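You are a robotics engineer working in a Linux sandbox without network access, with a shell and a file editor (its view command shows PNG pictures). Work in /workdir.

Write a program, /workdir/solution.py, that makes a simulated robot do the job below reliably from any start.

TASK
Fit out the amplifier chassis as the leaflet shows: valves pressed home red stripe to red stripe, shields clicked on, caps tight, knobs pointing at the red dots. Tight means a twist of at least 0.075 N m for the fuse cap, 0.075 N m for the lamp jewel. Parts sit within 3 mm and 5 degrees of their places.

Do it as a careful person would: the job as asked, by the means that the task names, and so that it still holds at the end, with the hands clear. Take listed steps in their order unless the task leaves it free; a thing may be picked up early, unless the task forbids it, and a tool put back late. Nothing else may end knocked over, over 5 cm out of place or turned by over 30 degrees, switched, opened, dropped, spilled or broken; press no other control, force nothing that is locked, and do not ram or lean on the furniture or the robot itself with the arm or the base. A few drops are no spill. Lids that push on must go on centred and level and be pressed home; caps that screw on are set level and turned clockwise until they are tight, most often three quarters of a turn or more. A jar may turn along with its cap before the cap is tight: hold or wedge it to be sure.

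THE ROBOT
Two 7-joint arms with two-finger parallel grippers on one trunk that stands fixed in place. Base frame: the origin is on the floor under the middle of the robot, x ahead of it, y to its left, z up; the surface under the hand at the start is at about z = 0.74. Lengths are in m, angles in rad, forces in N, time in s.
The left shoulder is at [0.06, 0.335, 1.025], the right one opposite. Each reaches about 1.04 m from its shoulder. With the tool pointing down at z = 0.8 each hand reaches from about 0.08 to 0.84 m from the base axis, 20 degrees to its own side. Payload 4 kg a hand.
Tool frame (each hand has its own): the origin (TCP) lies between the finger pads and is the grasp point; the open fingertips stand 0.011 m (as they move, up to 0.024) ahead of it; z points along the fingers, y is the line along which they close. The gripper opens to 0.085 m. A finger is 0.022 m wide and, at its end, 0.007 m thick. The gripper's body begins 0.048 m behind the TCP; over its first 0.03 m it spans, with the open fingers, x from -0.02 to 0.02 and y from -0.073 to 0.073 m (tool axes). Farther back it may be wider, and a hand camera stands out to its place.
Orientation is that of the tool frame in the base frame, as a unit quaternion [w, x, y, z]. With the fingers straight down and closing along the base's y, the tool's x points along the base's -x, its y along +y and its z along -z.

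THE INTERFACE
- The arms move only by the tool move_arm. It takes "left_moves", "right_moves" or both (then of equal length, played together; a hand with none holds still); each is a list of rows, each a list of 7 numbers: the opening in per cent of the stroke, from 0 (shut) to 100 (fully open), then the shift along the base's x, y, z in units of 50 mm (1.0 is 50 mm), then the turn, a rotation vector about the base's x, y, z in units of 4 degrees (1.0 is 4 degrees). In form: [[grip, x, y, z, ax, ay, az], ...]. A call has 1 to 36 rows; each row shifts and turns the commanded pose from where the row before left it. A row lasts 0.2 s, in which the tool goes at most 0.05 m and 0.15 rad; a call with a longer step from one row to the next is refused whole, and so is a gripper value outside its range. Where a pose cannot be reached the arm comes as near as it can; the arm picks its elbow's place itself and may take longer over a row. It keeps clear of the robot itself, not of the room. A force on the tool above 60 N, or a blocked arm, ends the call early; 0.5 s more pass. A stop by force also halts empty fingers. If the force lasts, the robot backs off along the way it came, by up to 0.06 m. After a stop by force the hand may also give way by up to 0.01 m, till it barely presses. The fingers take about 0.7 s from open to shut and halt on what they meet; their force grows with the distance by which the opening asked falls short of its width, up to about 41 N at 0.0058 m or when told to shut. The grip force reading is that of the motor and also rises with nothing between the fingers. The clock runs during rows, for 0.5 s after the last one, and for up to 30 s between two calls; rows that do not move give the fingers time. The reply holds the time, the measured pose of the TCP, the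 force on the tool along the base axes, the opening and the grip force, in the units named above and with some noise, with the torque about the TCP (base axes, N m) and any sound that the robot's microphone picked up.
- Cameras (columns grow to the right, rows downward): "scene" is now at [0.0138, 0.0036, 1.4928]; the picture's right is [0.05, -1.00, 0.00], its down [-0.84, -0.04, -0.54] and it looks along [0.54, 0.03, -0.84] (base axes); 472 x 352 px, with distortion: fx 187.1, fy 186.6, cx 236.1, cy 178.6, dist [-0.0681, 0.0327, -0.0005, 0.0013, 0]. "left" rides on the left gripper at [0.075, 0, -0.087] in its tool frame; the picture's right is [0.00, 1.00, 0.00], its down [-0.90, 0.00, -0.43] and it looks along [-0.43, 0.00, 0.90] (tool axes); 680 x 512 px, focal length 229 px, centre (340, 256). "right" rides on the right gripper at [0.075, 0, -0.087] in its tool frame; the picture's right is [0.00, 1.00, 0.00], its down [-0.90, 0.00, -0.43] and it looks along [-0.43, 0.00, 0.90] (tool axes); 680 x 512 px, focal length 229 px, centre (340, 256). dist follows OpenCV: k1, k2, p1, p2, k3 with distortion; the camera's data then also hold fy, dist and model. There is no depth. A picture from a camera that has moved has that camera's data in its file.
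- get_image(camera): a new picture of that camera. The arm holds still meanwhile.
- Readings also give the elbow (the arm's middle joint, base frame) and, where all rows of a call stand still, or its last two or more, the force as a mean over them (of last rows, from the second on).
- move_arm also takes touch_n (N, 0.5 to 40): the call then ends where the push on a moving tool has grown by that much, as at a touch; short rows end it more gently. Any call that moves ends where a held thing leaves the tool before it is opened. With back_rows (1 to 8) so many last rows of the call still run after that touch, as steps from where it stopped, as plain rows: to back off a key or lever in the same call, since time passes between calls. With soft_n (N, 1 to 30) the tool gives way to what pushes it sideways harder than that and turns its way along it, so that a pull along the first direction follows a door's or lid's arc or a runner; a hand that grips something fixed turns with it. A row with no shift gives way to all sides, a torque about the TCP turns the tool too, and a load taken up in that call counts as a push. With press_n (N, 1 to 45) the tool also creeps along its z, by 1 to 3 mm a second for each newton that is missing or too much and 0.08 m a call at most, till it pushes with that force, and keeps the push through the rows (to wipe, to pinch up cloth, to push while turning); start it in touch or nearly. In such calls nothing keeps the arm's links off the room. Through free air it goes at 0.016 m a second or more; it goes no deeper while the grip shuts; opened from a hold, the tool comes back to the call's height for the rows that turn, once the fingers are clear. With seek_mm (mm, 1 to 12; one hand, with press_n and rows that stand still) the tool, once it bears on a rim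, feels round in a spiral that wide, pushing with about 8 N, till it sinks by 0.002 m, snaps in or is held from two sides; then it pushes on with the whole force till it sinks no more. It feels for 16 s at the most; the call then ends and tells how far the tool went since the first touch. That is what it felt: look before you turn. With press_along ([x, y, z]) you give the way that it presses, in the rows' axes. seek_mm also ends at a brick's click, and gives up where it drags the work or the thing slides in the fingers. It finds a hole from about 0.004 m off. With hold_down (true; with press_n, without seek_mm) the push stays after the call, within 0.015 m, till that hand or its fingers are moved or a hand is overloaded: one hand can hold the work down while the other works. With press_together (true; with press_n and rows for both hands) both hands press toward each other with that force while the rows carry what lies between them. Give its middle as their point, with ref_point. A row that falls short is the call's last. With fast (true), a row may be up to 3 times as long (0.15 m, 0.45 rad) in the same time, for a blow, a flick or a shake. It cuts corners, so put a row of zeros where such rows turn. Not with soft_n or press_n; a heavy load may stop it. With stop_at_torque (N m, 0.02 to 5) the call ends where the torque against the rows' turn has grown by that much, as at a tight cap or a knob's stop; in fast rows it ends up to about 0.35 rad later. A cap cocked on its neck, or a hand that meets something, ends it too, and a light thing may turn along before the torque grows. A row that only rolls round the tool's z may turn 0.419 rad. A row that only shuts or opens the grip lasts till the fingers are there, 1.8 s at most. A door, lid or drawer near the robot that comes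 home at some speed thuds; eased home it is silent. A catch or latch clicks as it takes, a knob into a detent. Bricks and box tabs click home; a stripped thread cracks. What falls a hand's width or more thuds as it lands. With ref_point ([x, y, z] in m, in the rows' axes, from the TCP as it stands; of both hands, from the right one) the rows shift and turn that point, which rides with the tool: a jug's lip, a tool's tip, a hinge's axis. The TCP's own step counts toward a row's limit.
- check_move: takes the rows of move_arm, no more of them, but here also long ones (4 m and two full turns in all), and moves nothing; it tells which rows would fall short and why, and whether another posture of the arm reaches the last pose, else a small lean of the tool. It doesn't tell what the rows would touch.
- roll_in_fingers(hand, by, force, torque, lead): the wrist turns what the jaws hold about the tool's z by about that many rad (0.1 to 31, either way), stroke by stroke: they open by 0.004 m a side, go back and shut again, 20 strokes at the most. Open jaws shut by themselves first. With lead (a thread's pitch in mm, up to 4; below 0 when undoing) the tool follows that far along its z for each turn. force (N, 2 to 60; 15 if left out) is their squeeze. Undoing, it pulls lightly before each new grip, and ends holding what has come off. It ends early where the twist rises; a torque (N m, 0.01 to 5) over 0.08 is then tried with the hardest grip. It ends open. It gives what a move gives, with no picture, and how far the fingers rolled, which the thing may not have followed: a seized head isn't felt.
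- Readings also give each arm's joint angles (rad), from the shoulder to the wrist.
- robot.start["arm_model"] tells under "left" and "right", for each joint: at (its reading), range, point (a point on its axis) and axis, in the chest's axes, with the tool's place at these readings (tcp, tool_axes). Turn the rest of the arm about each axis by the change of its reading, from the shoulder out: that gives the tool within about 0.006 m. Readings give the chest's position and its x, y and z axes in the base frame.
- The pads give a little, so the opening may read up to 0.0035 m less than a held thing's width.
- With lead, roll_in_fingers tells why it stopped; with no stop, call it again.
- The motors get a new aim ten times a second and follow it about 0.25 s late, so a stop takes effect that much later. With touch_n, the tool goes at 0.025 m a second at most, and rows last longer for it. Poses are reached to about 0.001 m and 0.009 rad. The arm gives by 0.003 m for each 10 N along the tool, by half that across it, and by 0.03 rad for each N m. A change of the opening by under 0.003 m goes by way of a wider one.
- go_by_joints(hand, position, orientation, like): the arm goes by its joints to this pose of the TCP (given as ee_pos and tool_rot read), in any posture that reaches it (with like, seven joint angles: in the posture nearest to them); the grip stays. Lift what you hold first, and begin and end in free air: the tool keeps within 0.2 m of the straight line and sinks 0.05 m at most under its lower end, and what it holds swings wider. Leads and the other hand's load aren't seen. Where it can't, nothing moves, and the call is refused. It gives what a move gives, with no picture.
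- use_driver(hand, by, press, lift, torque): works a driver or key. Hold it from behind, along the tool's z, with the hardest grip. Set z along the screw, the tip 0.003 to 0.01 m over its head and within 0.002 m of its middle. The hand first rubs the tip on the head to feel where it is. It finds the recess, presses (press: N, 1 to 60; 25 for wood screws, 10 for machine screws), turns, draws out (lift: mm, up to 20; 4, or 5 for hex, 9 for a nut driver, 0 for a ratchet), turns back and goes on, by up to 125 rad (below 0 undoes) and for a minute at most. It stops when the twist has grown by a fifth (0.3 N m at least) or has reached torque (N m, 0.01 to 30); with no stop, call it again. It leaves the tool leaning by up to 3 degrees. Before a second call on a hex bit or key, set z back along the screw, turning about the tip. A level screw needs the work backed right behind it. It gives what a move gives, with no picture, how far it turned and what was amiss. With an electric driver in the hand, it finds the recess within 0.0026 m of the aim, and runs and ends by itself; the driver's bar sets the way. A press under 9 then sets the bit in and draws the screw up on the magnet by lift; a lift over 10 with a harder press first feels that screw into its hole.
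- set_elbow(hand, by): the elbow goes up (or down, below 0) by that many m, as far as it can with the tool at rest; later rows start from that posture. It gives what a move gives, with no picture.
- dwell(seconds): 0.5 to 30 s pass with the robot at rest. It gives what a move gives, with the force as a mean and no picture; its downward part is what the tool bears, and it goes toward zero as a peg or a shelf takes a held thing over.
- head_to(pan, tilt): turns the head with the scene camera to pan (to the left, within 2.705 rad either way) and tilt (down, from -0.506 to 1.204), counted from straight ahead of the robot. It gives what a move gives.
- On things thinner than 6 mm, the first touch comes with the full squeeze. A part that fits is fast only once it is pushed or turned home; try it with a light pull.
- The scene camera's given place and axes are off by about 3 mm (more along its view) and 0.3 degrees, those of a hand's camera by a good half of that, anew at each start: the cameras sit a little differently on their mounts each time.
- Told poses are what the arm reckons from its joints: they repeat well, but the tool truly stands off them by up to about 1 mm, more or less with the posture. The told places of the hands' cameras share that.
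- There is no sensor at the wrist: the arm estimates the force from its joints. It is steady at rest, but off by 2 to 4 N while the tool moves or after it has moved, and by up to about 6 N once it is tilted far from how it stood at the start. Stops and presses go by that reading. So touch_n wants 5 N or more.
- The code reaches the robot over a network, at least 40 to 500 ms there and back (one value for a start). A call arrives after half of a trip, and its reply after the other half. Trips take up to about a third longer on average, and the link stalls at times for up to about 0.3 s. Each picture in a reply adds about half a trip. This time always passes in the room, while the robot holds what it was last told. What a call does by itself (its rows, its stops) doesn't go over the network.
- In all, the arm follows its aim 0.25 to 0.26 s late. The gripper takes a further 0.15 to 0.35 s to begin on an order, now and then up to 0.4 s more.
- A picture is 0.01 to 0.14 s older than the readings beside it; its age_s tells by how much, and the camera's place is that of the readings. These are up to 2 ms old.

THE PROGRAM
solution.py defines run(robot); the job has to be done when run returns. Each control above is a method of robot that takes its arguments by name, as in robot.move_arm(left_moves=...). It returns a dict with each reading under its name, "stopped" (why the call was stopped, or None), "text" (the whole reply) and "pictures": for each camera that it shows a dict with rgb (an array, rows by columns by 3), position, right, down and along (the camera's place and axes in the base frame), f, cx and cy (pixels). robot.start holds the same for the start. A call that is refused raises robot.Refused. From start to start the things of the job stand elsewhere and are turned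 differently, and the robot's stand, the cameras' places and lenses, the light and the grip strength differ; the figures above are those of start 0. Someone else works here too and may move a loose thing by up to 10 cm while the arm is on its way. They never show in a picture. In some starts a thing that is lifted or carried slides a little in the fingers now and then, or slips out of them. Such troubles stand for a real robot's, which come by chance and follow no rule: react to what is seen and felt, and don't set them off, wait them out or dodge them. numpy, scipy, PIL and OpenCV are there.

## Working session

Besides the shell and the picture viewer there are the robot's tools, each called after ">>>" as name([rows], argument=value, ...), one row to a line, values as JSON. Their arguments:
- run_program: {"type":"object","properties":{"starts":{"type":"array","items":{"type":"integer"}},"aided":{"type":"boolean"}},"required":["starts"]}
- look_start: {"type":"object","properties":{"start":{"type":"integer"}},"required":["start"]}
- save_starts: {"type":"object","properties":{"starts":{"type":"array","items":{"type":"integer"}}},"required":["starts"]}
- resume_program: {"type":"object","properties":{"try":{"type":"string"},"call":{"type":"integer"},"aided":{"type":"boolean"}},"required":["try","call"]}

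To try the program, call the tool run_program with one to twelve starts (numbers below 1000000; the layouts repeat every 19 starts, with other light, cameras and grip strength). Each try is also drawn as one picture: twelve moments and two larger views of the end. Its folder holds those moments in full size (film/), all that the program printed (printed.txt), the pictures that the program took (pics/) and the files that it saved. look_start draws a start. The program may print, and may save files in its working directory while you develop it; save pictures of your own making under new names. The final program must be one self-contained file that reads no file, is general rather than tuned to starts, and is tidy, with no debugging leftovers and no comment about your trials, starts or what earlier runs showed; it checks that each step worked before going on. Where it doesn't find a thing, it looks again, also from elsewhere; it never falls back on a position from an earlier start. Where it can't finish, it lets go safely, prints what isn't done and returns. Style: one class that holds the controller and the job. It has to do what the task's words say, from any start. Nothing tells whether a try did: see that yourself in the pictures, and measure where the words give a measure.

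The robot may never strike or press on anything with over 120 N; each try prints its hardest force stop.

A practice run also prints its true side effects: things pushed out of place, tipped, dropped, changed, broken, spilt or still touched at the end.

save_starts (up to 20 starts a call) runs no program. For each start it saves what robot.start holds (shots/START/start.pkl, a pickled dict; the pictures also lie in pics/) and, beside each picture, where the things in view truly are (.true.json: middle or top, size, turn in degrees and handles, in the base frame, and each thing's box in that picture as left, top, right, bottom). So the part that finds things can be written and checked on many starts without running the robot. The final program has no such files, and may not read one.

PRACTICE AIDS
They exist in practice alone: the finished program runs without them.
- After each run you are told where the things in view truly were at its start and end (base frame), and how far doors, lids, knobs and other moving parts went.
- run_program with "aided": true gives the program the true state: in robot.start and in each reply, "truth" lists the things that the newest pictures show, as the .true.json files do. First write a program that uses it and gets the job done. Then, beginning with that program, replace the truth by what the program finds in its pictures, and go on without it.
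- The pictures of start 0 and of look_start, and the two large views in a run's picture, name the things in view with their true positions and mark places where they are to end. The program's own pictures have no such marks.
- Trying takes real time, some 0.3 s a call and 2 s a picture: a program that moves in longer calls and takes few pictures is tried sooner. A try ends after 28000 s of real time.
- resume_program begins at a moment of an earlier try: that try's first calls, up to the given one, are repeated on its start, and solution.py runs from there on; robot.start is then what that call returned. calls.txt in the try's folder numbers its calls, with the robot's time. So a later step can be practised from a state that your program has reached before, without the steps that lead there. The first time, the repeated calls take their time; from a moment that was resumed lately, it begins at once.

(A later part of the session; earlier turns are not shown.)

>>> run_program(starts=[227,207,221,233,217,228,254,234,220])

```text
start 227: the program ran to its end; ended at 1681 s after 1106 calls; force stops 0; side effects: none; picture: runs/030_start227/film.png
truly, at the start (base frame, m): fuse middle [0.57, 0.218, 0.76], turned -87.0 degrees; pilot bulb middle [0.55, -0.134, 0.753], turned 70.0 degrees; fuse cap middle [0.51, -0.226, 0.749], turned -95.0 degrees; lamp jewel middle [0.545, -0.166, 0.751], turned -179.0 degrees; small valve middle [0.689, 0.171, 0.782], turned -122.0 degrees; small valve middle [0.628, 0.221, 0.782], turned -27.0 degrees; small valve middle [0.631, 0.169, 0.782], turned -67.0 degrees; valve shield middle [0.834, -0.326, 0.773], turned -177.0 degrees; valve shield middle [0.782, -0.325, 0.773], turned 80.0 degrees; valve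 shield middle [0.738, -0.271, 0.773], turned 100.0 degrees; power valve middle [0.814, 0.277, 0.781], turned 23.0 degrees; power valve middle [0.747, 0.174, 0.787], turned -142.0 degrees; rectifier valve middle [0.686, 0.223, 0.794], turned -62.0 degrees; amplifier knob middle [0.649, -0.292, 0.748], turned -28.0 degrees; amplifier knob middle [0.729, -0.335, 0.748], turned 89.0 degrees; amplifier knob middle [0.613, -0.243, 0.748], turned -31.0 degrees
truly, at the end (base frame, m): fuse cap middle [0.607, -0.172, 0.823], turned -116.0 degrees; lamp jewel middle [0.607, -0.122, 0.818], turned 25.0 degrees; valve shield middle [0.665, 0.03, 0.83], turned -126.0 degrees; valve shield middle [0.665, 0.075, 0.83], turned 60.0 degrees; valve shield middle [0.665, -0.015, 0.83], turned 170.0 degrees; power valve middle [0.681, -0.07, 0.832], turned -79.0 degrees; power valve middle [0.666, -0.118, 0.838], turned -91.0 degrees; rectifier valve middle [0.686, 0.223, 0.794], turned -63.0 degrees; amplifier knob middle [0.649, -0.292, 0.748], turned -28.0 degrees; amplifier knob middle [0.729, -0.335, 0.748], turned 89.0 degrees; amplifier knob middle [0.613, -0.243, 0.748], turned -31.0 degrees; amplifier knob middle [0.57, -0.35, 0.748], turned -80.0 degrees; tuning button middle [0.527, -0.617, 0.744], turned -75.0 degrees; tuning button middle [0.526, -0.556, 0.744], turned -90.0 degrees; tuning button middle [0.527, -0.495, 0.744], turned -102.0 degrees; machine head middle [0.573, -0.678, 0.746], turned -82.0 degrees
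not done: power valve, rectifier, knob

start 207: the program ran to its end; ended at 1409 s after 871 calls; force stops 0; side effects: none; picture: runs/030_start207/film.png
truly, at the start (base frame, m): fuse middle [0.525, 0.266, 0.76], turned -90.0 degrees; pilot bulb middle [0.518, 0.178, 0.753], turned 67.0 degrees; fuse cap middle [0.519, -0.182, 0.749], turned 70.0 degrees; lamp jewel middle [0.715, -0.314, 0.751], turned 96.0 degrees; small valve middle [0.642, 0.214, 0.782], turned -125.0 degrees; small valve middle [0.613, 0.328, 0.769], turned -47.0 degrees; small valve middle [0.55, 0.172, 0.776], turned -170.0 degrees; valve shield middle [0.709, -0.253, 0.773], turned -89.0 degrees; valve shield middle [0.771, -0.306, 0.773], turned 159.0 degrees; valve shield middle [0.698, -0.207, 0.773], turned -103.0 degrees; power valve middle [0.794, 0.253, 0.781], turned -67.0 degrees; power valve middle [0.7, 0.214, 0.787], turned -145.0 degrees; rectifier valve middle [0.642, 0.266, 0.794], turned -65.0 degrees; amplifier knob middle [0.629, -0.212, 0.748], turned -58.0 degrees; amplifier knob middle [0.565, -0.247, 0.748], turned 5.0 degrees; amplifier knob middle [0.614, -0.271, 0.748], turned -80.0 degrees
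truly, at the end (base frame, m): fuse cap middle [0.557, -0.122, 0.823], turned 65.0 degrees; lamp jewel middle [0.557, -0.072, 0.818], turned -36.0 degrees; valve shield middle [0.615, 0.08, 0.83], turned 162.0 degrees; valve shield middle [0.615, 0.125, 0.83], turned 169.0 degrees; valve shield middle [0.615, 0.035, 0.83], turned -23.0 degrees; power valve middle [0.615, -0.068, 0.838], turned -90.0 degrees; power valve middle [0.615, -0.018, 0.838], turned -90.0 degrees; rectifier valve middle [0.615, -0.122, 0.845], turned -91.0 degrees; amplifier knob middle [0.557, 0.118, 0.807], turned -90.0 degrees; amplifier knob middle [0.557, 0.026, 0.807], turned -90.0 degrees; amplifier knob middle [0.557, 0.072, 0.807], turned -90.0 degrees; amplifier knob middle [0.557, -0.02, 0.807], turned -90.0 degrees; tuning button middle [0.477, -0.567, 0.744], turned -75.0 degrees; tuning button middle [0.476, -0.506, 0.744], turned -90.0 degrees; machine head middle [0.523, -0.628, 0.746], turned -82.0 degrees; black power lead middle [0.465, 0.483, 0.743]
all parts are fitted

start 221: the program ran to its end; ended at 1415 s after 871 calls; force stops 0; side effects: none; picture: runs/030_start221/film.png
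truly, at the start (base frame, m): fuse middle [0.375, 0.166, 0.76], turned -90.0 degrees; pilot bulb middle [0.341, -0.052, 0.753], turned -163.0 degrees; fuse cap middle [0.288, -0.18, 0.749], turned 111.0 degrees; lamp jewel middle [0.474, -0.365, 0.751], turned 151.0 degrees; small valve middle [0.499, 0.072, 0.776], turned 99.0 degrees; small valve middle [0.434, 0.166, 0.782], turned -30.0 degrees; small valve middle [0.399, 0.072, 0.776], turned 42.0 degrees; valve shield middle [0.553, -0.321, 0.773], turned -93.0 degrees; valve shield middle [0.682, -0.366, 0.773], turned -88.0 degrees; valve shield middle [0.507, -0.302, 0.773], turned -96.0 degrees; power valve middle [0.654, 0.185, 0.781], turned -106.0 degrees; power valve middle [0.55, 0.114, 0.787], turned -145.0 degrees; rectifier valve middle [0.492, 0.166, 0.794], turned -65.0 degrees; amplifier knob middle [0.328, -0.295, 0.748], turned -60.0 degrees; amplifier knob middle [0.336, -0.366, 0.748], turned 57.0 degrees; amplifier knob middle [0.332, -0.191, 0.748], turned 140.0 degrees
truly, at the end (base frame, m): fuse cap middle [0.407, -0.222, 0.823], turned -19.0 degrees; lamp jewel middle [0.407, -0.172, 0.818], turned 132.0 degrees; valve shield middle [0.465, -0.065, 0.83], turned 26.0 degrees; valve shield middle [0.465, -0.02, 0.83], turned 135.0 degrees; valve shield middle [0.465, 0.025, 0.83], turned -148.0 degrees; power valve middle [0.465, -0.118, 0.838], turned -90.0 degrees; power valve middle [0.466, -0.168, 0.838], turned -91.0 degrees; rectifier valve middle [0.466, -0.222, 0.845], turned -90.0 degrees; amplifier knob middle [0.407, -0.028, 0.807], turned -89.0 degrees; amplifier knob middle [0.407, -0.074, 0.807], turned -89.0 degrees; amplifier knob middle [0.407, 0.018, 0.807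], turned -90.0 degrees; amplifier knob middle [0.407, -0.12, 0.807], turned -91.0 degrees; tuning button middle [0.326, -0.606, 0.744], turned -90.0 degrees; tuning button middle [0.327, -0.668, 0.744], turned -75.0 degrees; tuning button middle [0.327, -0.545, 0.744], turned -102.0 degrees; machine head middle [0.373, -0.728, 0.746], turned -82.0 degrees
all parts are fitted

start 233: the program ran to its end; ended at 2160 s after 1161 calls; force stops 0; side effects: none; picture: runs/030_start233/film.png
truly, at the start (base frame, m): fuse middle [0.391, 0.255, 0.76], turned -88.0 degrees; pilot bulb middle [0.32, 0.058, 0.753], turned 34.0 degrees; fuse cap middle [0.35, -0.116, 0.749], turned -40.0 degrees; lamp jewel middle [0.383, 0.109, 0.751], turned -14.0 degrees; small valve middle [0.509, 0.206, 0.782], turned -123.0 degrees; small valve middle [0.487, 0.352, 0.769], turned 36.0 degrees; small valve middle [0.451, 0.205, 0.782], turned -68.0 degrees; valve shield middle [0.694, -0.253, 0.773], turned 67.0 degrees; valve shield middle [0.627, -0.256, 0.773], turned -70.0 degrees; valve shield middle [0.574, -0.207, 0.773], turned -95.0 degrees; power valve middle [0.649, 0.253, 0.755], turned 82.0 degrees; power valve middle [0.567, 0.208, 0.787], turned -143.0 degrees; rectifier valve middle [0.727, 0.342, 0.757], turned -127.0 degrees; amplifier knob middle [0.507, -0.223, 0.748], turned -75.0 degrees; amplifier knob middle [0.403, -0.294, 0.748], turned 105.0 degrees; amplifier knob middle [0.459, -0.2, 0.748], turned 33.0 degrees
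truly, at the end (base frame, m): fuse cap middle [0.457, -0.122, 0.823], turned 65.0 degrees; lamp jewel middle [0.457, -0.072, 0.818], turned -116.0 degrees; valve shield middle [0.515, 0.125, 0.83], turned 5.0 degrees; valve shield middle [0.515, 0.035, 0.83], turned -20.0 degrees; valve shield middle [0.515, 0.08, 0.83], turned 165.0 degrees; power valve middle [0.516, -0.018, 0.838], turned -90.0 degrees; power valve middle [0.516, -0.068, 0.838], turned -90.0 degrees; rectifier valve middle [0.515, -0.121, 0.845], turned -87.0 degrees; amplifier knob middle [0.457, 0.026, 0.807], turned -89.0 degrees; amplifier knob middle [0.457, 0.072, 0.807], turned -90.0 degrees; amplifier knob middle [0.457, 0.118, 0.807], turned -90.0 degrees; amplifier knob middle [0.457, -0.02, 0.807], turned -90.0 degrees; tuning button middle [0.377, -0.568, 0.744], turned -75.0 degrees; machine head middle [0.423, -0.628, 0.746], turned -82.0 degrees; machine head middle [0.423, -0.699, 0.746], turned -100.0 degrees; tuning button middle [0.376, -0.506, 0.744], turned -90.0 degrees
all parts are fitted

start 217: the program ran to its end; ended at 1647 s after 864 calls; force stops 0; side effects: none; picture: runs/030_start217/film.png
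truly, at the start (base frame, m): fuse middle [0.325, 0.216, 0.76], turned -90.0 degrees; pilot bulb middle [0.262, -0.056, 0.753], turned -112.0 degrees; fuse cap middle [0.269, -0.28, 0.749], turned -83.0 degrees; lamp jewel middle [0.236, -0.143, 0.751], turned 154.0 degrees; small valve middle [0.442, 0.164, 0.782], turned -125.0 degrees; small valve middle [0.309, 0.295, 0.751], turned -156.0 degrees; small valve middle [0.384, 0.164, 0.782], turned -70.0 degrees; valve shield middle [0.516, -0.259, 0.773], turned 171.0 degrees; valve shield middle [0.501, -0.319, 0.773], turned -57.0 degrees; valve shield middle [0.464, -0.263, 0.773], turned -95.0 degrees; power valve middle [0.624, 0.239, 0.781], turned 155.0 degrees; power valve middle [0.5, 0.164, 0.787], turned -145.0 degrees; rectifier valve middle [0.442, 0.216, 0.794], turned -65.0 degrees; amplifier knob middle [0.298, -0.161, 0.748], turned -78.0 degrees; amplifier knob middle [0.446, -0.329, 0.748], turned 49.0 degrees; amplifier knob middle [0.329, -0.251, 0.748], turned -90.0 degrees
truly, at the end (base frame, m): fuse cap middle [0.357, -0.172, 0.823], turned -86.0 degrees; lamp jewel middle [0.357, -0.122, 0.818], turned -89.0 degrees; small valve middle [0.415, -0.015, 0.83], turned -90.0 degrees; small valve middle [0.415, 0.03, 0.83], turned -90.0 degrees; valve shield middle [0.415, 0.075, 0.83], turned 80.0 degrees; valve shield middle [0.415, -0.015, 0.83], turned -27.0 degrees; valve shield middle [0.415, 0.03, 0.83], turned -16.0 degrees; power valve middle [0.415, -0.068, 0.838], turned -90.0 degrees; power valve middle [0.415, -0.118, 0.838], turned -90.0 degrees; rectifier valve middle [0.415, -0.172, 0.845], turned -89.0 degrees; amplifier knob middle [0.357, 0.068, 0.807], turned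 -90.0 degrees; amplifier knob middle [0.357, -0.07, 0.807], turned -90.0 degrees; amplifier knob middle [0.357, -0.024, 0.807], turned -90.0 degrees; amplifier knob middle [0.357, 0.022, 0.807], turned -90.0 degrees; machine head middle [0.323, -0.678, 0.746], turned -82.0 degrees; tuning button middle [0.277, -0.617, 0.744], turned -75.0 degrees
all parts are fitted

start 228: the program ran to its end; ended at 2334 s after 1352 calls; force stops 0; side effects: none; picture: runs/030_start228/film.png
truly, at the start (base frame, m): fuse middle [0.36, 0.288, 0.76], turned -96.0 degrees; pilot bulb middle [0.331, 0.006, 0.753], turned -172.0 degrees; fuse cap middle [0.329, -0.244, 0.749], turned -155.0 degrees; lamp jewel middle [0.388, -0.133, 0.751], turned 12.0 degrees; small valve middle [0.47, 0.223, 0.782], turned -131.0 degrees; small valve middle [0.419, 0.282, 0.782], turned -36.0 degrees; small valve middle [0.413, 0.23, 0.782], turned -76.0 degrees; valve shield middle [0.728, -0.267, 0.773], turned -94.0 degrees; valve shield middle [0.617, -0.303, 0.773], turned 28.0 degrees; valve shield middle [0.612, -0.248, 0.773], turned 105.0 degrees; power valve middle [0.649, 0.306, 0.781], turned -165.0 degrees; power valve middle [0.528, 0.217, 0.787], turned -151.0 degrees; rectifier valve middle [0.476, 0.275, 0.794], turned -71.0 degrees; amplifier knob middle [0.49, -0.204, 0.748], turned -55.0 degrees; amplifier knob middle [0.534, -0.195, 0.748], turned -132.0 degrees; amplifier knob middle [0.422, -0.249, 0.748], turned -169.0 degrees
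truly, at the end (base frame, m): lamp jewel middle [0.457, -0.072, 0.818], turned 111.0 degrees; valve shield middle [0.515, 0.125, 0.83], turned 86.0 degrees; valve shield middle [0.515, 0.08, 0.83], turned 77.0 degrees; valve shield middle [0.515, 0.035, 0.83], turned 5.0 degrees; power valve middle [0.515, -0.068, 0.838], turned -91.0 degrees; power valve middle [0.516, -0.018, 0.838], turned -91.0 degrees; rectifier valve middle [0.515, -0.122, 0.845], turned -90.0 degrees; amplifier knob middle [0.457, 0.026, 0.807], turned -90.0 degrees; amplifier knob middle [0.457, -0.02, 0.807], turned -90.0 degrees; amplifier knob middle [0.457, 0.118, 0.807], turned -89.0 degrees; amplifier knob middle [0.457, 0.072, 0.807], turned -90.0 degrees; tuning button middle [0.377, -0.567, 0.744], turned -75.0 degrees; machine head middle [0.423, -0.628, 0.746], turned -82.0 degrees; machine head middle [0.423, -0.699, 0.746], turned -100.0 degrees; tuning button middle [0.376, -0.506, 0.744], turned -90.0 degrees; black power lead middle [0.365, 0.483, 0.743]
all parts are fitted

start 254: the program ran to its end; ended at 1637 s after 1004 calls; force stops 0; side effects: none; picture: runs/030_start254/film.png
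truly, at the start (base frame, m): fuse middle [0.34, 0.26, 0.76], turned -92.0 degrees; pilot bulb middle [0.539, 0.338, 0.745], turned 97.0 degrees; fuse cap middle [0.287, -0.153, 0.749], turned 112.0 degrees; lamp jewel middle [0.65, -0.3, 0.751], turned -8.0 degrees; small valve middle [0.455, 0.204, 0.782], turned -127.0 degrees; small valve middle [0.399, 0.258, 0.782], turned -32.0 degrees; small valve middle [0.397, 0.206, 0.782], turned -72.0 degrees; valve shield middle [0.554, -0.205, 0.773], turned -96.0 degrees; valve shield middle [0.525, -0.288, 0.773], turned 108.0 degrees; valve shield middle [0.508, -0.19, 0.773], turned -92.0 degrees; power valve middle [0.665, 0.295, 0.781], turned -53.0 degrees; power valve middle [0.513, 0.202, 0.787], turned -147.0 degrees; rectifier valve middle [0.479, 0.325, 0.757], turned 113.0 degrees; amplifier knob middle [0.325, -0.083, 0.748], turned -67.0 degrees; amplifier knob middle [0.476, -0.254, 0.748], turned -18.0 degrees; amplifier knob middle [0.383, -0.206, 0.748], turned -75.0 degrees
truly, at the end (base frame, m): fuse cap middle [0.406, -0.122, 0.823], turned 168.0 degrees; lamp jewel middle [0.406, -0.072, 0.818], turned -138.0 degrees; valve shield middle [0.465, 0.08, 0.83], turned 55.0 degrees; valve shield middle [0.465, 0.035, 0.83], turned -43.0 degrees; valve shield middle [0.465, 0.125, 0.83], turned -45.0 degrees; power valve middle [0.465, -0.068, 0.838], turned -90.0 degrees; power valve middle [0.465, -0.018, 0.838], turned -89.0 degrees; rectifier valve middle [0.464, -0.122, 0.845], turned -88.0 degrees; amplifier knob middle [0.407, 0.118, 0.807], turned -90.0 degrees; amplifier knob middle [0.406, -0.02, 0.807], turned -90.0 degrees; amplifier knob middle [0.407, 0.026, 0.807], turned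 -91.0 degrees; amplifier knob middle [0.407, 0.072, 0.807], turned -90.0 degrees; machine head middle [0.373, -0.628, 0.746], turned -82.0 degrees; tuning button middle [0.327, -0.567, 0.744], turned -75.0 degrees; machine head middle [0.373, -0.699, 0.746], turned -100.0 degrees; tuning button middle [0.326, -0.506, 0.744], turned -90.0 degrees
all parts are fitted

start 234: the program ran to its end; ended at 1584 s after 868 calls; force stops 0; side effects: none; picture: runs/030_start234/film.png
truly, at the start (base frame, m): pilot bulb middle [0.452, 0.349, 0.753], turned -38.0 degrees; fuse cap middle [0.331, -0.181, 0.749], turned 33.0 degrees; lamp jewel middle [0.282, -0.347, 0.751], turned 86.0 degrees; small valve middle [0.468, 0.199, 0.782], turned -124.0 degrees; small valve middle [0.435, 0.313, 0.769], turned 149.0 degrees; small valve middle [0.41, 0.198, 0.782], turned -69.0 degrees; valve shield middle [0.564, -0.212, 0.773], turned -101.0 degrees; valve shield middle [0.551, -0.287, 0.773], turned -85.0 degrees; valve shield middle [0.517, -0.199, 0.773], turned -94.0 degrees; power valve middle [0.607, 0.282, 0.781], turned -152.0 degrees; power valve middle [0.526, 0.199, 0.787], turned -144.0 degrees; rectifier valve middle [0.468, 0.251, 0.794], turned -64.0 degrees; amplifier knob middle [0.469, -0.221, 0.748], turned -118.0 degrees; amplifier knob middle [0.449, -0.303, 0.748], turned -122.0 degrees; amplifier knob middle [0.329, -0.101, 0.748], turned -8.0 degrees; amplifier knob middle [0.37, -0.23, 0.748], turned -87.0 degrees
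truly, at the end (base frame, m): fuse cap middle [0.407, -0.122, 0.823], turned 1.0 degrees; lamp jewel middle [0.407, -0.072, 0.818], turned 167.0 degrees; valve shield middle [0.465, 0.08, 0.83], turned 158.0 degrees; valve shield middle [0.465, 0.035, 0.83], turned 4.0 degrees; valve shield middle [0.465, 0.125, 0.83], turned -135.0 degrees; power valve middle [0.465, -0.068, 0.838], turned -91.0 degrees; power valve middle [0.466, -0.018, 0.838], turned -91.0 degrees; rectifier valve middle [0.465, -0.122, 0.845], turned -90.0 degrees; amplifier knob middle [0.407, -0.02, 0.807], turned -91.0 degrees; amplifier knob middle [0.407, 0.026, 0.807], turned -90.0 degrees; amplifier knob middle [0.407, 0.072, 0.807], turned -90.0 degrees; amplifier knob middle [0.407, 0.118, 0.807], turned -91.0 degrees; machine head middle [0.373, -0.628, 0.746], turned -82.0 degrees; tuning button middle [0.327, -0.567, 0.744], turned -75.0 degrees; machine head middle [0.373, -0.699, 0.746], turned -100.0 degrees; tuning button middle [0.326, -0.506, 0.744], turned -90.0 degrees
all parts are fitted

start 220: the program ran to its end; ended at 1526 s after 813 calls; force stops 0; side effects: none; picture: runs/030_start220/film.png
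truly, at the start (base frame, m): fuse middle [0.326, 0.238, 0.76], turned -94.0 degrees; pilot bulb middle [0.614, 0.24, 0.753], turned 65.0 degrees; fuse cap middle [0.285, -0.188, 0.749], turned -68.0 degrees; lamp jewel middle [0.317, -0.265, 0.751], turned -30.0 degrees; small valve middle [0.439, 0.178, 0.782], turned -129.0 degrees; small valve middle [0.41, 0.31, 0.757], turned -110.0 degrees; small valve middle [0.381, 0.182, 0.782], turned -74.0 degrees; valve shield middle [0.558, -0.251, 0.773], turned -91.0 degrees; valve shield middle [0.501, -0.33, 0.773], turned 94.0 degrees; valve shield middle [0.507, -0.278, 0.773], turned 4.0 degrees; power valve middle [0.662, 0.234, 0.781], turned 40.0 degrees; power valve middle [0.497, 0.173, 0.787], turned -149.0 degrees; rectifier valve middle [0.443, 0.229, 0.794], turned -69.0 degrees; amplifier knob middle [0.342, -0.195, 0.748], turned -22.0 degrees; amplifier knob middle [0.342, -0.335, 0.748], turned -105.0 degrees; amplifier knob middle [0.376, -0.262, 0.748], turned 20.0 degrees
truly, at the end (base frame, m): fuse cap middle [0.407, -0.172, 0.823], turned -151.0 degrees; lamp jewel middle [0.407, -0.122, 0.818], turned 137.0 degrees; valve shield middle [0.465, 0.075, 0.83], turned 109.0 degrees; valve shield middle [0.465, -0.015, 0.83], turned 14.0 degrees; valve shield middle [0.465, 0.03, 0.83], turned 74.0 degrees; power valve middle [0.465, -0.069, 0.838], turned -91.0 degrees; power valve middle [0.465, -0.118, 0.838], turned -90.0 degrees; rectifier valve middle [0.465, -0.172, 0.845], turned -91.0 degrees; amplifier knob middle [0.407, 0.022, 0.807], turned -89.0 degrees; amplifier knob middle [0.407, -0.024, 0.807], turned -91.0 degrees; amplifier knob middle [0.407, 0.068, 0.807], turned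 -91.0 degrees; amplifier knob middle [0.407, -0.07, 0.807], turned -90.0 degrees; tuning button middle [0.327, -0.618, 0.744], turned -75.0 degrees; machine head middle [0.373, -0.678, 0.746], turned -82.0 degrees; tuning button middle [0.326, -0.556, 0.744], turned -90.0 degrees; machine head middle [0.373, -0.749, 0.746], turned -100.0 degrees
all parts are fitted
```

```bash
cd /workdir; ls runs | tail -15; wc -l src/*.py; cat runs/030_start227/printed.txt | tail -20; grep -nE '!!|SLIP|noway|short |REFUSED|push|missed|Trace' runs/030_start227/log.txt | grep -vE 'fitted|  check' | cut -c1-200 | head -50
```

```text
029_start118
029_start119
029_start131
029_start132
029_start150
029_start151
030_start207
030_start217
030_start220
030_start221
030_start227
030_start228
030_start233
030_start234
030_start254
   117 src/a_head.py
   555 src/b_see.py
   168 src/c_room.py
   366 src/d_plan.py
   932 src/e_job.py
  2138 total
not done: power valve, rectifier, knob
3:7#7   noway left [-20   0  90] [0. 0. 0.] -> [-20 -70  90] [0. 0. 0.] route [70.   0.1]
6:7#9   noway left [-20   0  90] [0. 0. 0.] -> [-20   0  90] [25.  0.  0.] route [ 0.5 25. ]
133:990#594   noway left [145 325  36] [ 12.8 -15.5  40.1] -> [ -2 -13  89] [-19.2  -6.2 -72. ] route [5.5 0.6]
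134:990#594 !! power valve: no way there
136:992#596   noway left [ -2 -12  95] [-19.4  -6.7 287.9] -> [ -2 -13  89] [-19.2  -6.2 -72. ] route [5.7 0.2]
137:992#596 !! power valve: no way there
139:1027#598   noway left [ -1 -12  95] [-19.3  -6.2 287.9] -> [-198   57   74] [-19.2  20.5 176.4] route [11.1  0.6]
140:1027#598 !! power valve: no way there
143:1072#609 !! power valve: the power valve cannot be taken over
148:1087#618   SLIP at [ -4 -21  72]
149:1087#618 !! power valve: the power valve slipped out
159:1384#853 !! power valve: the power valve is not there
161:1397#865 !! power valve: the power valve is not plain to see
169:1546#992 !! power valve: the power valve is not plain to see
174:1680#1106 !! not done: power valve, rectifier, knob
```

```bash
cd /workdir; sed -n 100,180p runs/030_start227/log.txt | cut -c1-260
```

```text
775#468   glimpse 0.83 shield@[ 117 -275  -23] tilt 0 tr 0.92
782#472   shut 28.10 22.30 off [ 0.9 -0.3  0.6] F [0.2, -1.7, -0.9]
784#473 on right insert 2.24 [ -6.9 -18.8 160. ]
790#476   hover shield@[ -1 125 108] tilt 0 tr 0.92 marks 5 [-0.5  0.5  0. ]
792#479   > move_arm {'touch_n': 6} stopped in row 20 (right hand): the force on the tool changed by as much as was asked; the commanded pose now lies on the row's line, as far along as the tool got ['heard: snap']
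797#479   touch [ 0.2 -0.4 -0.6] True [0.2, -1.4, -0.5]
806#489 check shield@[  0 126  33] tilt 0 tr 0.79 sg inf off [-0.2  0.6  0. ] other 0.03 [-0.6  2.8  0.7] 4.82 True
820#501 seen right shield@[ 170 -276  -23] tilt 0 tr 0.84 sg inf was 0.89
820#501 grasp right slant 20 insert 2.51 [ 12.9 -15.3  40. ]
829#505   glimpse 0.74 shield@[ 170 -275  -23] tilt 0 tr 0.88
835#509   shut 26.90 22.70 off [0.7 0.9 0.6] F [0.5, -1.0, -0.4]
837#510 on right insert 2.19 [20. -0. 90.]
843#513   hover shield@[ -1  80 108] tilt 0 tr 0.88 marks 5 [-0.3  0.4  0. ]
850#516   touch [ 0.6  1.1 10. ] False [1.5, 1.2, -0.5]
850#517   > move_arm {'press_n': 12, 'seek_mm': 3} stopped in row 6 (right hand): it sank and bears again, or is held from two sides; the commanded pose is now the measured one ['the right tool went since the first touch: [0.0002, 0.001, -0.0121]', 'heard: sna
854#517   seek [ 0.8  1.9 -1.5] True [0.2, 0.9, -1.4]
864#527 check shield@[ 0 80 33] tilt 0 tr 0.78 sg inf off [0.  0.2 0. ] other 0.02 [ 0.   0.1 -0.3] 0.86 True
885#541 seen left power valve@[ 82 223  -9] tilt 0 tr 0.91 mark 128.3 sg 0.43 was 0.91
885#541 grasp left slant 20 insert 2.19 [-15.3 -12.9 -50. ]
898#546   glimpse 0.61 power valve@[ 82 223  -9] tilt 0 tr 0.87 mark 127.7
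904#550   shut 28.70 22.70 off [-0.1 -0.1 -0.4] F [-2.2, 0.4, -3.3]
906#551 on left insert 1.77 [ -0.  -20.3   0. ]
919#555   load power valve@[ -1 -68  68] tilt 0 tr 0.87 mark -179.9 turned -0.94 sg 0.60
919#555   hover power valve@[ -1 -68  68] tilt 0 tr 0.87 mark -179.9 marks 5 [-0.1 -0.   0. ]
923#558   touch [ 0.8 -0.4  5.1] False [0.3, -0.1, -2.3]
923#559   > move_arm {'press_n': 25}  ['heard: snap']
925#559   press [ 1.4 -0.4 -0.5] True [-3.8, 3.8, 21.2]
942#569 check power valve@[  2 -68  41] tilt 0 tr 0.79 mark -179.7 sg 0.44 off [ 2.4 -0.4  0. ] other 0.06 [ 1.1 -0.4  1.5] 0.49 True
957#581 seen left power valve@[149 327 -15] tilt 0 tr 0.95 mark -67.7 sg 0.72 was 1.01
957#581 grasp left slant 20 insert 2.35 [ 12.9 -15.3  40. ]
970#586   glimpse 0.80 power valve@[150 327 -15] tilt 0 tr 0.97 mark -68.0
976#590   shut 28.40 22.60 off [-0.7  0.1 -0.1] F [-1.7, -0.1, -0.9]
979#591 on left insert 1.91 [-18.9  -6.9 -70. ]
990#594   noway left [145 325  36] [ 12.8 -15.5  40.1] -> [ -2 -13  89] [-19.2  -6.2 -72. ] route [5.5 0.6]
990#594 !! power valve: no way there
990#594 on left insert 6.41 [-18.9  -6.9 -70. ]
992#596   noway left [ -2 -12  95] [-19.4  -6.7 287.9] -> [ -2 -13  89] [-19.2  -6.2 -72. ] route [5.7 0.2]
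992#596 !! power valve: no way there
992#596 on left pass 6.60 
1027#598   noway left [ -1 -12  95] [-19.3  -6.2 287.9] -> [-198   57   74] [-19.2  20.5 176.4] route [11.1  0.6]
1027#598 !! power valve: no way there
1027#598 on left pass 9.10 
1072#609   in air [ -29.4   18.2 -153.2] power valve@[-200   48   47] tilt 20 tr 0.38 mark None moved [-1.5 -2.1 -6.1]
1072#609 !! power valve: the power valve cannot be taken over
1077#611 on left insert 10.91 [-18.9  -6.9 -70. ]
1082#614   load power valve@[  2 -17  69] tilt 1 tr 0.97 mark 179.8 turned 0.00 sg 31.62
1082#614   hover power valve@[  2 -17  69] tilt 1 tr 0.97 mark 179.8 marks 3 [-0.  -0.1  0. ]
1086#618   > move_arm {} stopped in row 4 (left hand): the held thing left the tool; the commanded pose is now the measured one []
1087#618   SLIP at [ -4 -21  72]
1087#618 !! power valve: the power valve slipped out
1118#638 search [ -4 -21  72]
1180#685 survey left 14 [np.int64(212), np.int64(-210)] [ -8 246 -46]
1180#685    rectifier[ 21 273  -2]0/1.06 fuse[-45 356 -53]90/0.56 fuse[-46 387 -53]90/0.56 fuse[-88 388 -45]83/0.56 fuse[-90 387 -53]90/0.55 thumb nut[ 55 394  13]90/0.55
1237#729 survey right 14 [np.int64(212), np.int64(-212)] [ -8 246 -46]
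1237#729    thumb nut[  39 -350  -51]0/1.26 thumb nut[ -17 -349  -51]0/1.21 thumb nut[  95 -350  -51]0/1.20 thumb nut[ -73 -349  -51]0/1.12 knob[ -96 -299  -48]0/1.04 knob[  64 -285  -48]0/1.00 knob[ -52 -193  -48]0/0.99 knob[ -17 -242  -48]0/0.98 fuse[ 133 -4
1302#785 survey left 18 [np.int64(210), np.int64(-212)] [ -8 246 -46]
1302#785    rectifier[ 21 273  -2]0/1.06 knob[216 480  39]156/0.63 thumb nut[ 55 394  13]90/0.58 fuse[-45 356 -53]90/0.56 fuse[-46 387 -53]90/0.56 fuse[-88 388 -45]83/0.56 fuse[-90 387 -53]90/0.55
1362#841 survey right 18 [np.int64(210), np.int64(-212)] [ -8 246 -46]
1362#841    thumb nut[  39 -350  -51]0/1.25 thumb nut[ -17 -349  -51]0/1.22 thumb nut[  95 -350  -51]0/1.19 thumb nut[ -73 -350  -51]0/1.12 knob[  64 -285  -48]0/1.01 knob[ -96 -299  -48]0/0.99 knob[ -52 -193  -48]0/0.99 knob[ -17 -242  -48]0/0.98 fuse[ 133 -4
1384#853 !! power valve: the power valve is not there
1397#865 unclear right power valve@[ 293 -418   -5] tilt 34 tr 0.28 mark None
1397#865 !! power valve: the power valve is not plain to see
1456#921 survey left 18 [np.int64(210), np.int64(-212)] [ -8 246 -46]
1456#921    rectifier[ 22 273  -2]0/1.14 knob[216 480  39]156/0.63 thumb nut[110 232 -48]90/0.61 thumb nut[ 55 394  13]90/0.58 fuse[-45 356 -53]90/0.56 fuse[-46 387 -53]90/0.56 fuse[-88 388 -45]83/0.56 fuse[-90 387 -53]90/0.55
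1518#975   check right hand would fall short: row 7, 8, 9, 10, 11, 12, 13, 14, 15, 16, 17, 18, 19 (row 7: joint 7 at its end (1 is at the shoulder); short by 0.006 m and 0.262 rad; another posture of the arm reaches the last pose)
1520#978 survey right 18 [np.int64(210), np.int64(-212)] [ -8 246 -46]
1520#978    thumb nut[  39 -350  -51]0/1.24 thumb nut[ -17 -349  -51]0/1.19 thumb nut[  95 -350  -51]0/1.18 thumb nut[ -73 -349  -51]0/1.11 knob[ -96 -300  -48]0/1.04 knob[  64 -285  -48]0/1.00 knob[ -52 -193  -48]0/0.99 knob[ -17 -242  -48]0/0.98 knob[-138 -3
1520#979   check right hand would fall short: row 6, 7 (row 6: joint 7 at its end (1 is at the shoulder); short by 0.036 m and 0.087 rad; another posture of the arm reaches the last pose)
1546#992 unclear right power valve@[ 301 -433    5] tilt 0 tr 0.08 mark None
1546#992 !! power valve: the power valve is not plain to see
1604#1048 survey left 18 [np.int64(210), np.int64(-212)] [ -8 246 -46]
1604#1048    rectifier[ 21 273  -2]0/1.07 knob[216 480  42]39/0.78 thumb nut[ 55 394  13]90/0.58 fuse[-45 356 -53]90/0.56 fuse[-46 387 -53]90/0.56 fuse[-88 388 -45]83/0.56 fuse[-90 387 -53]90/0.55
1668#1104 survey right 18 [np.int64(210), np.int64(-212)] [ -8 246 -46]
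1668#1104    thumb nut[  39 -350  -51]0/1.29 thumb nut[ -17 -349  -51]0/1.22 thumb nut[  95 -350  -51]0/1.18 thumb nut[ -73 -349  -51]0/1.12 knob[ -96 -300  -48]0/1.04 knob[ -17 -242  -48]0/1.04 knob[ -52 -193  -48]0/1.01 knob[  64 -285  -48]0/1.00 knob[-138 -
1680#1106 !! not done: power valve, rectifier, knob
1680#1106 END cpu 195.10 real 1594.10 MB 269
```

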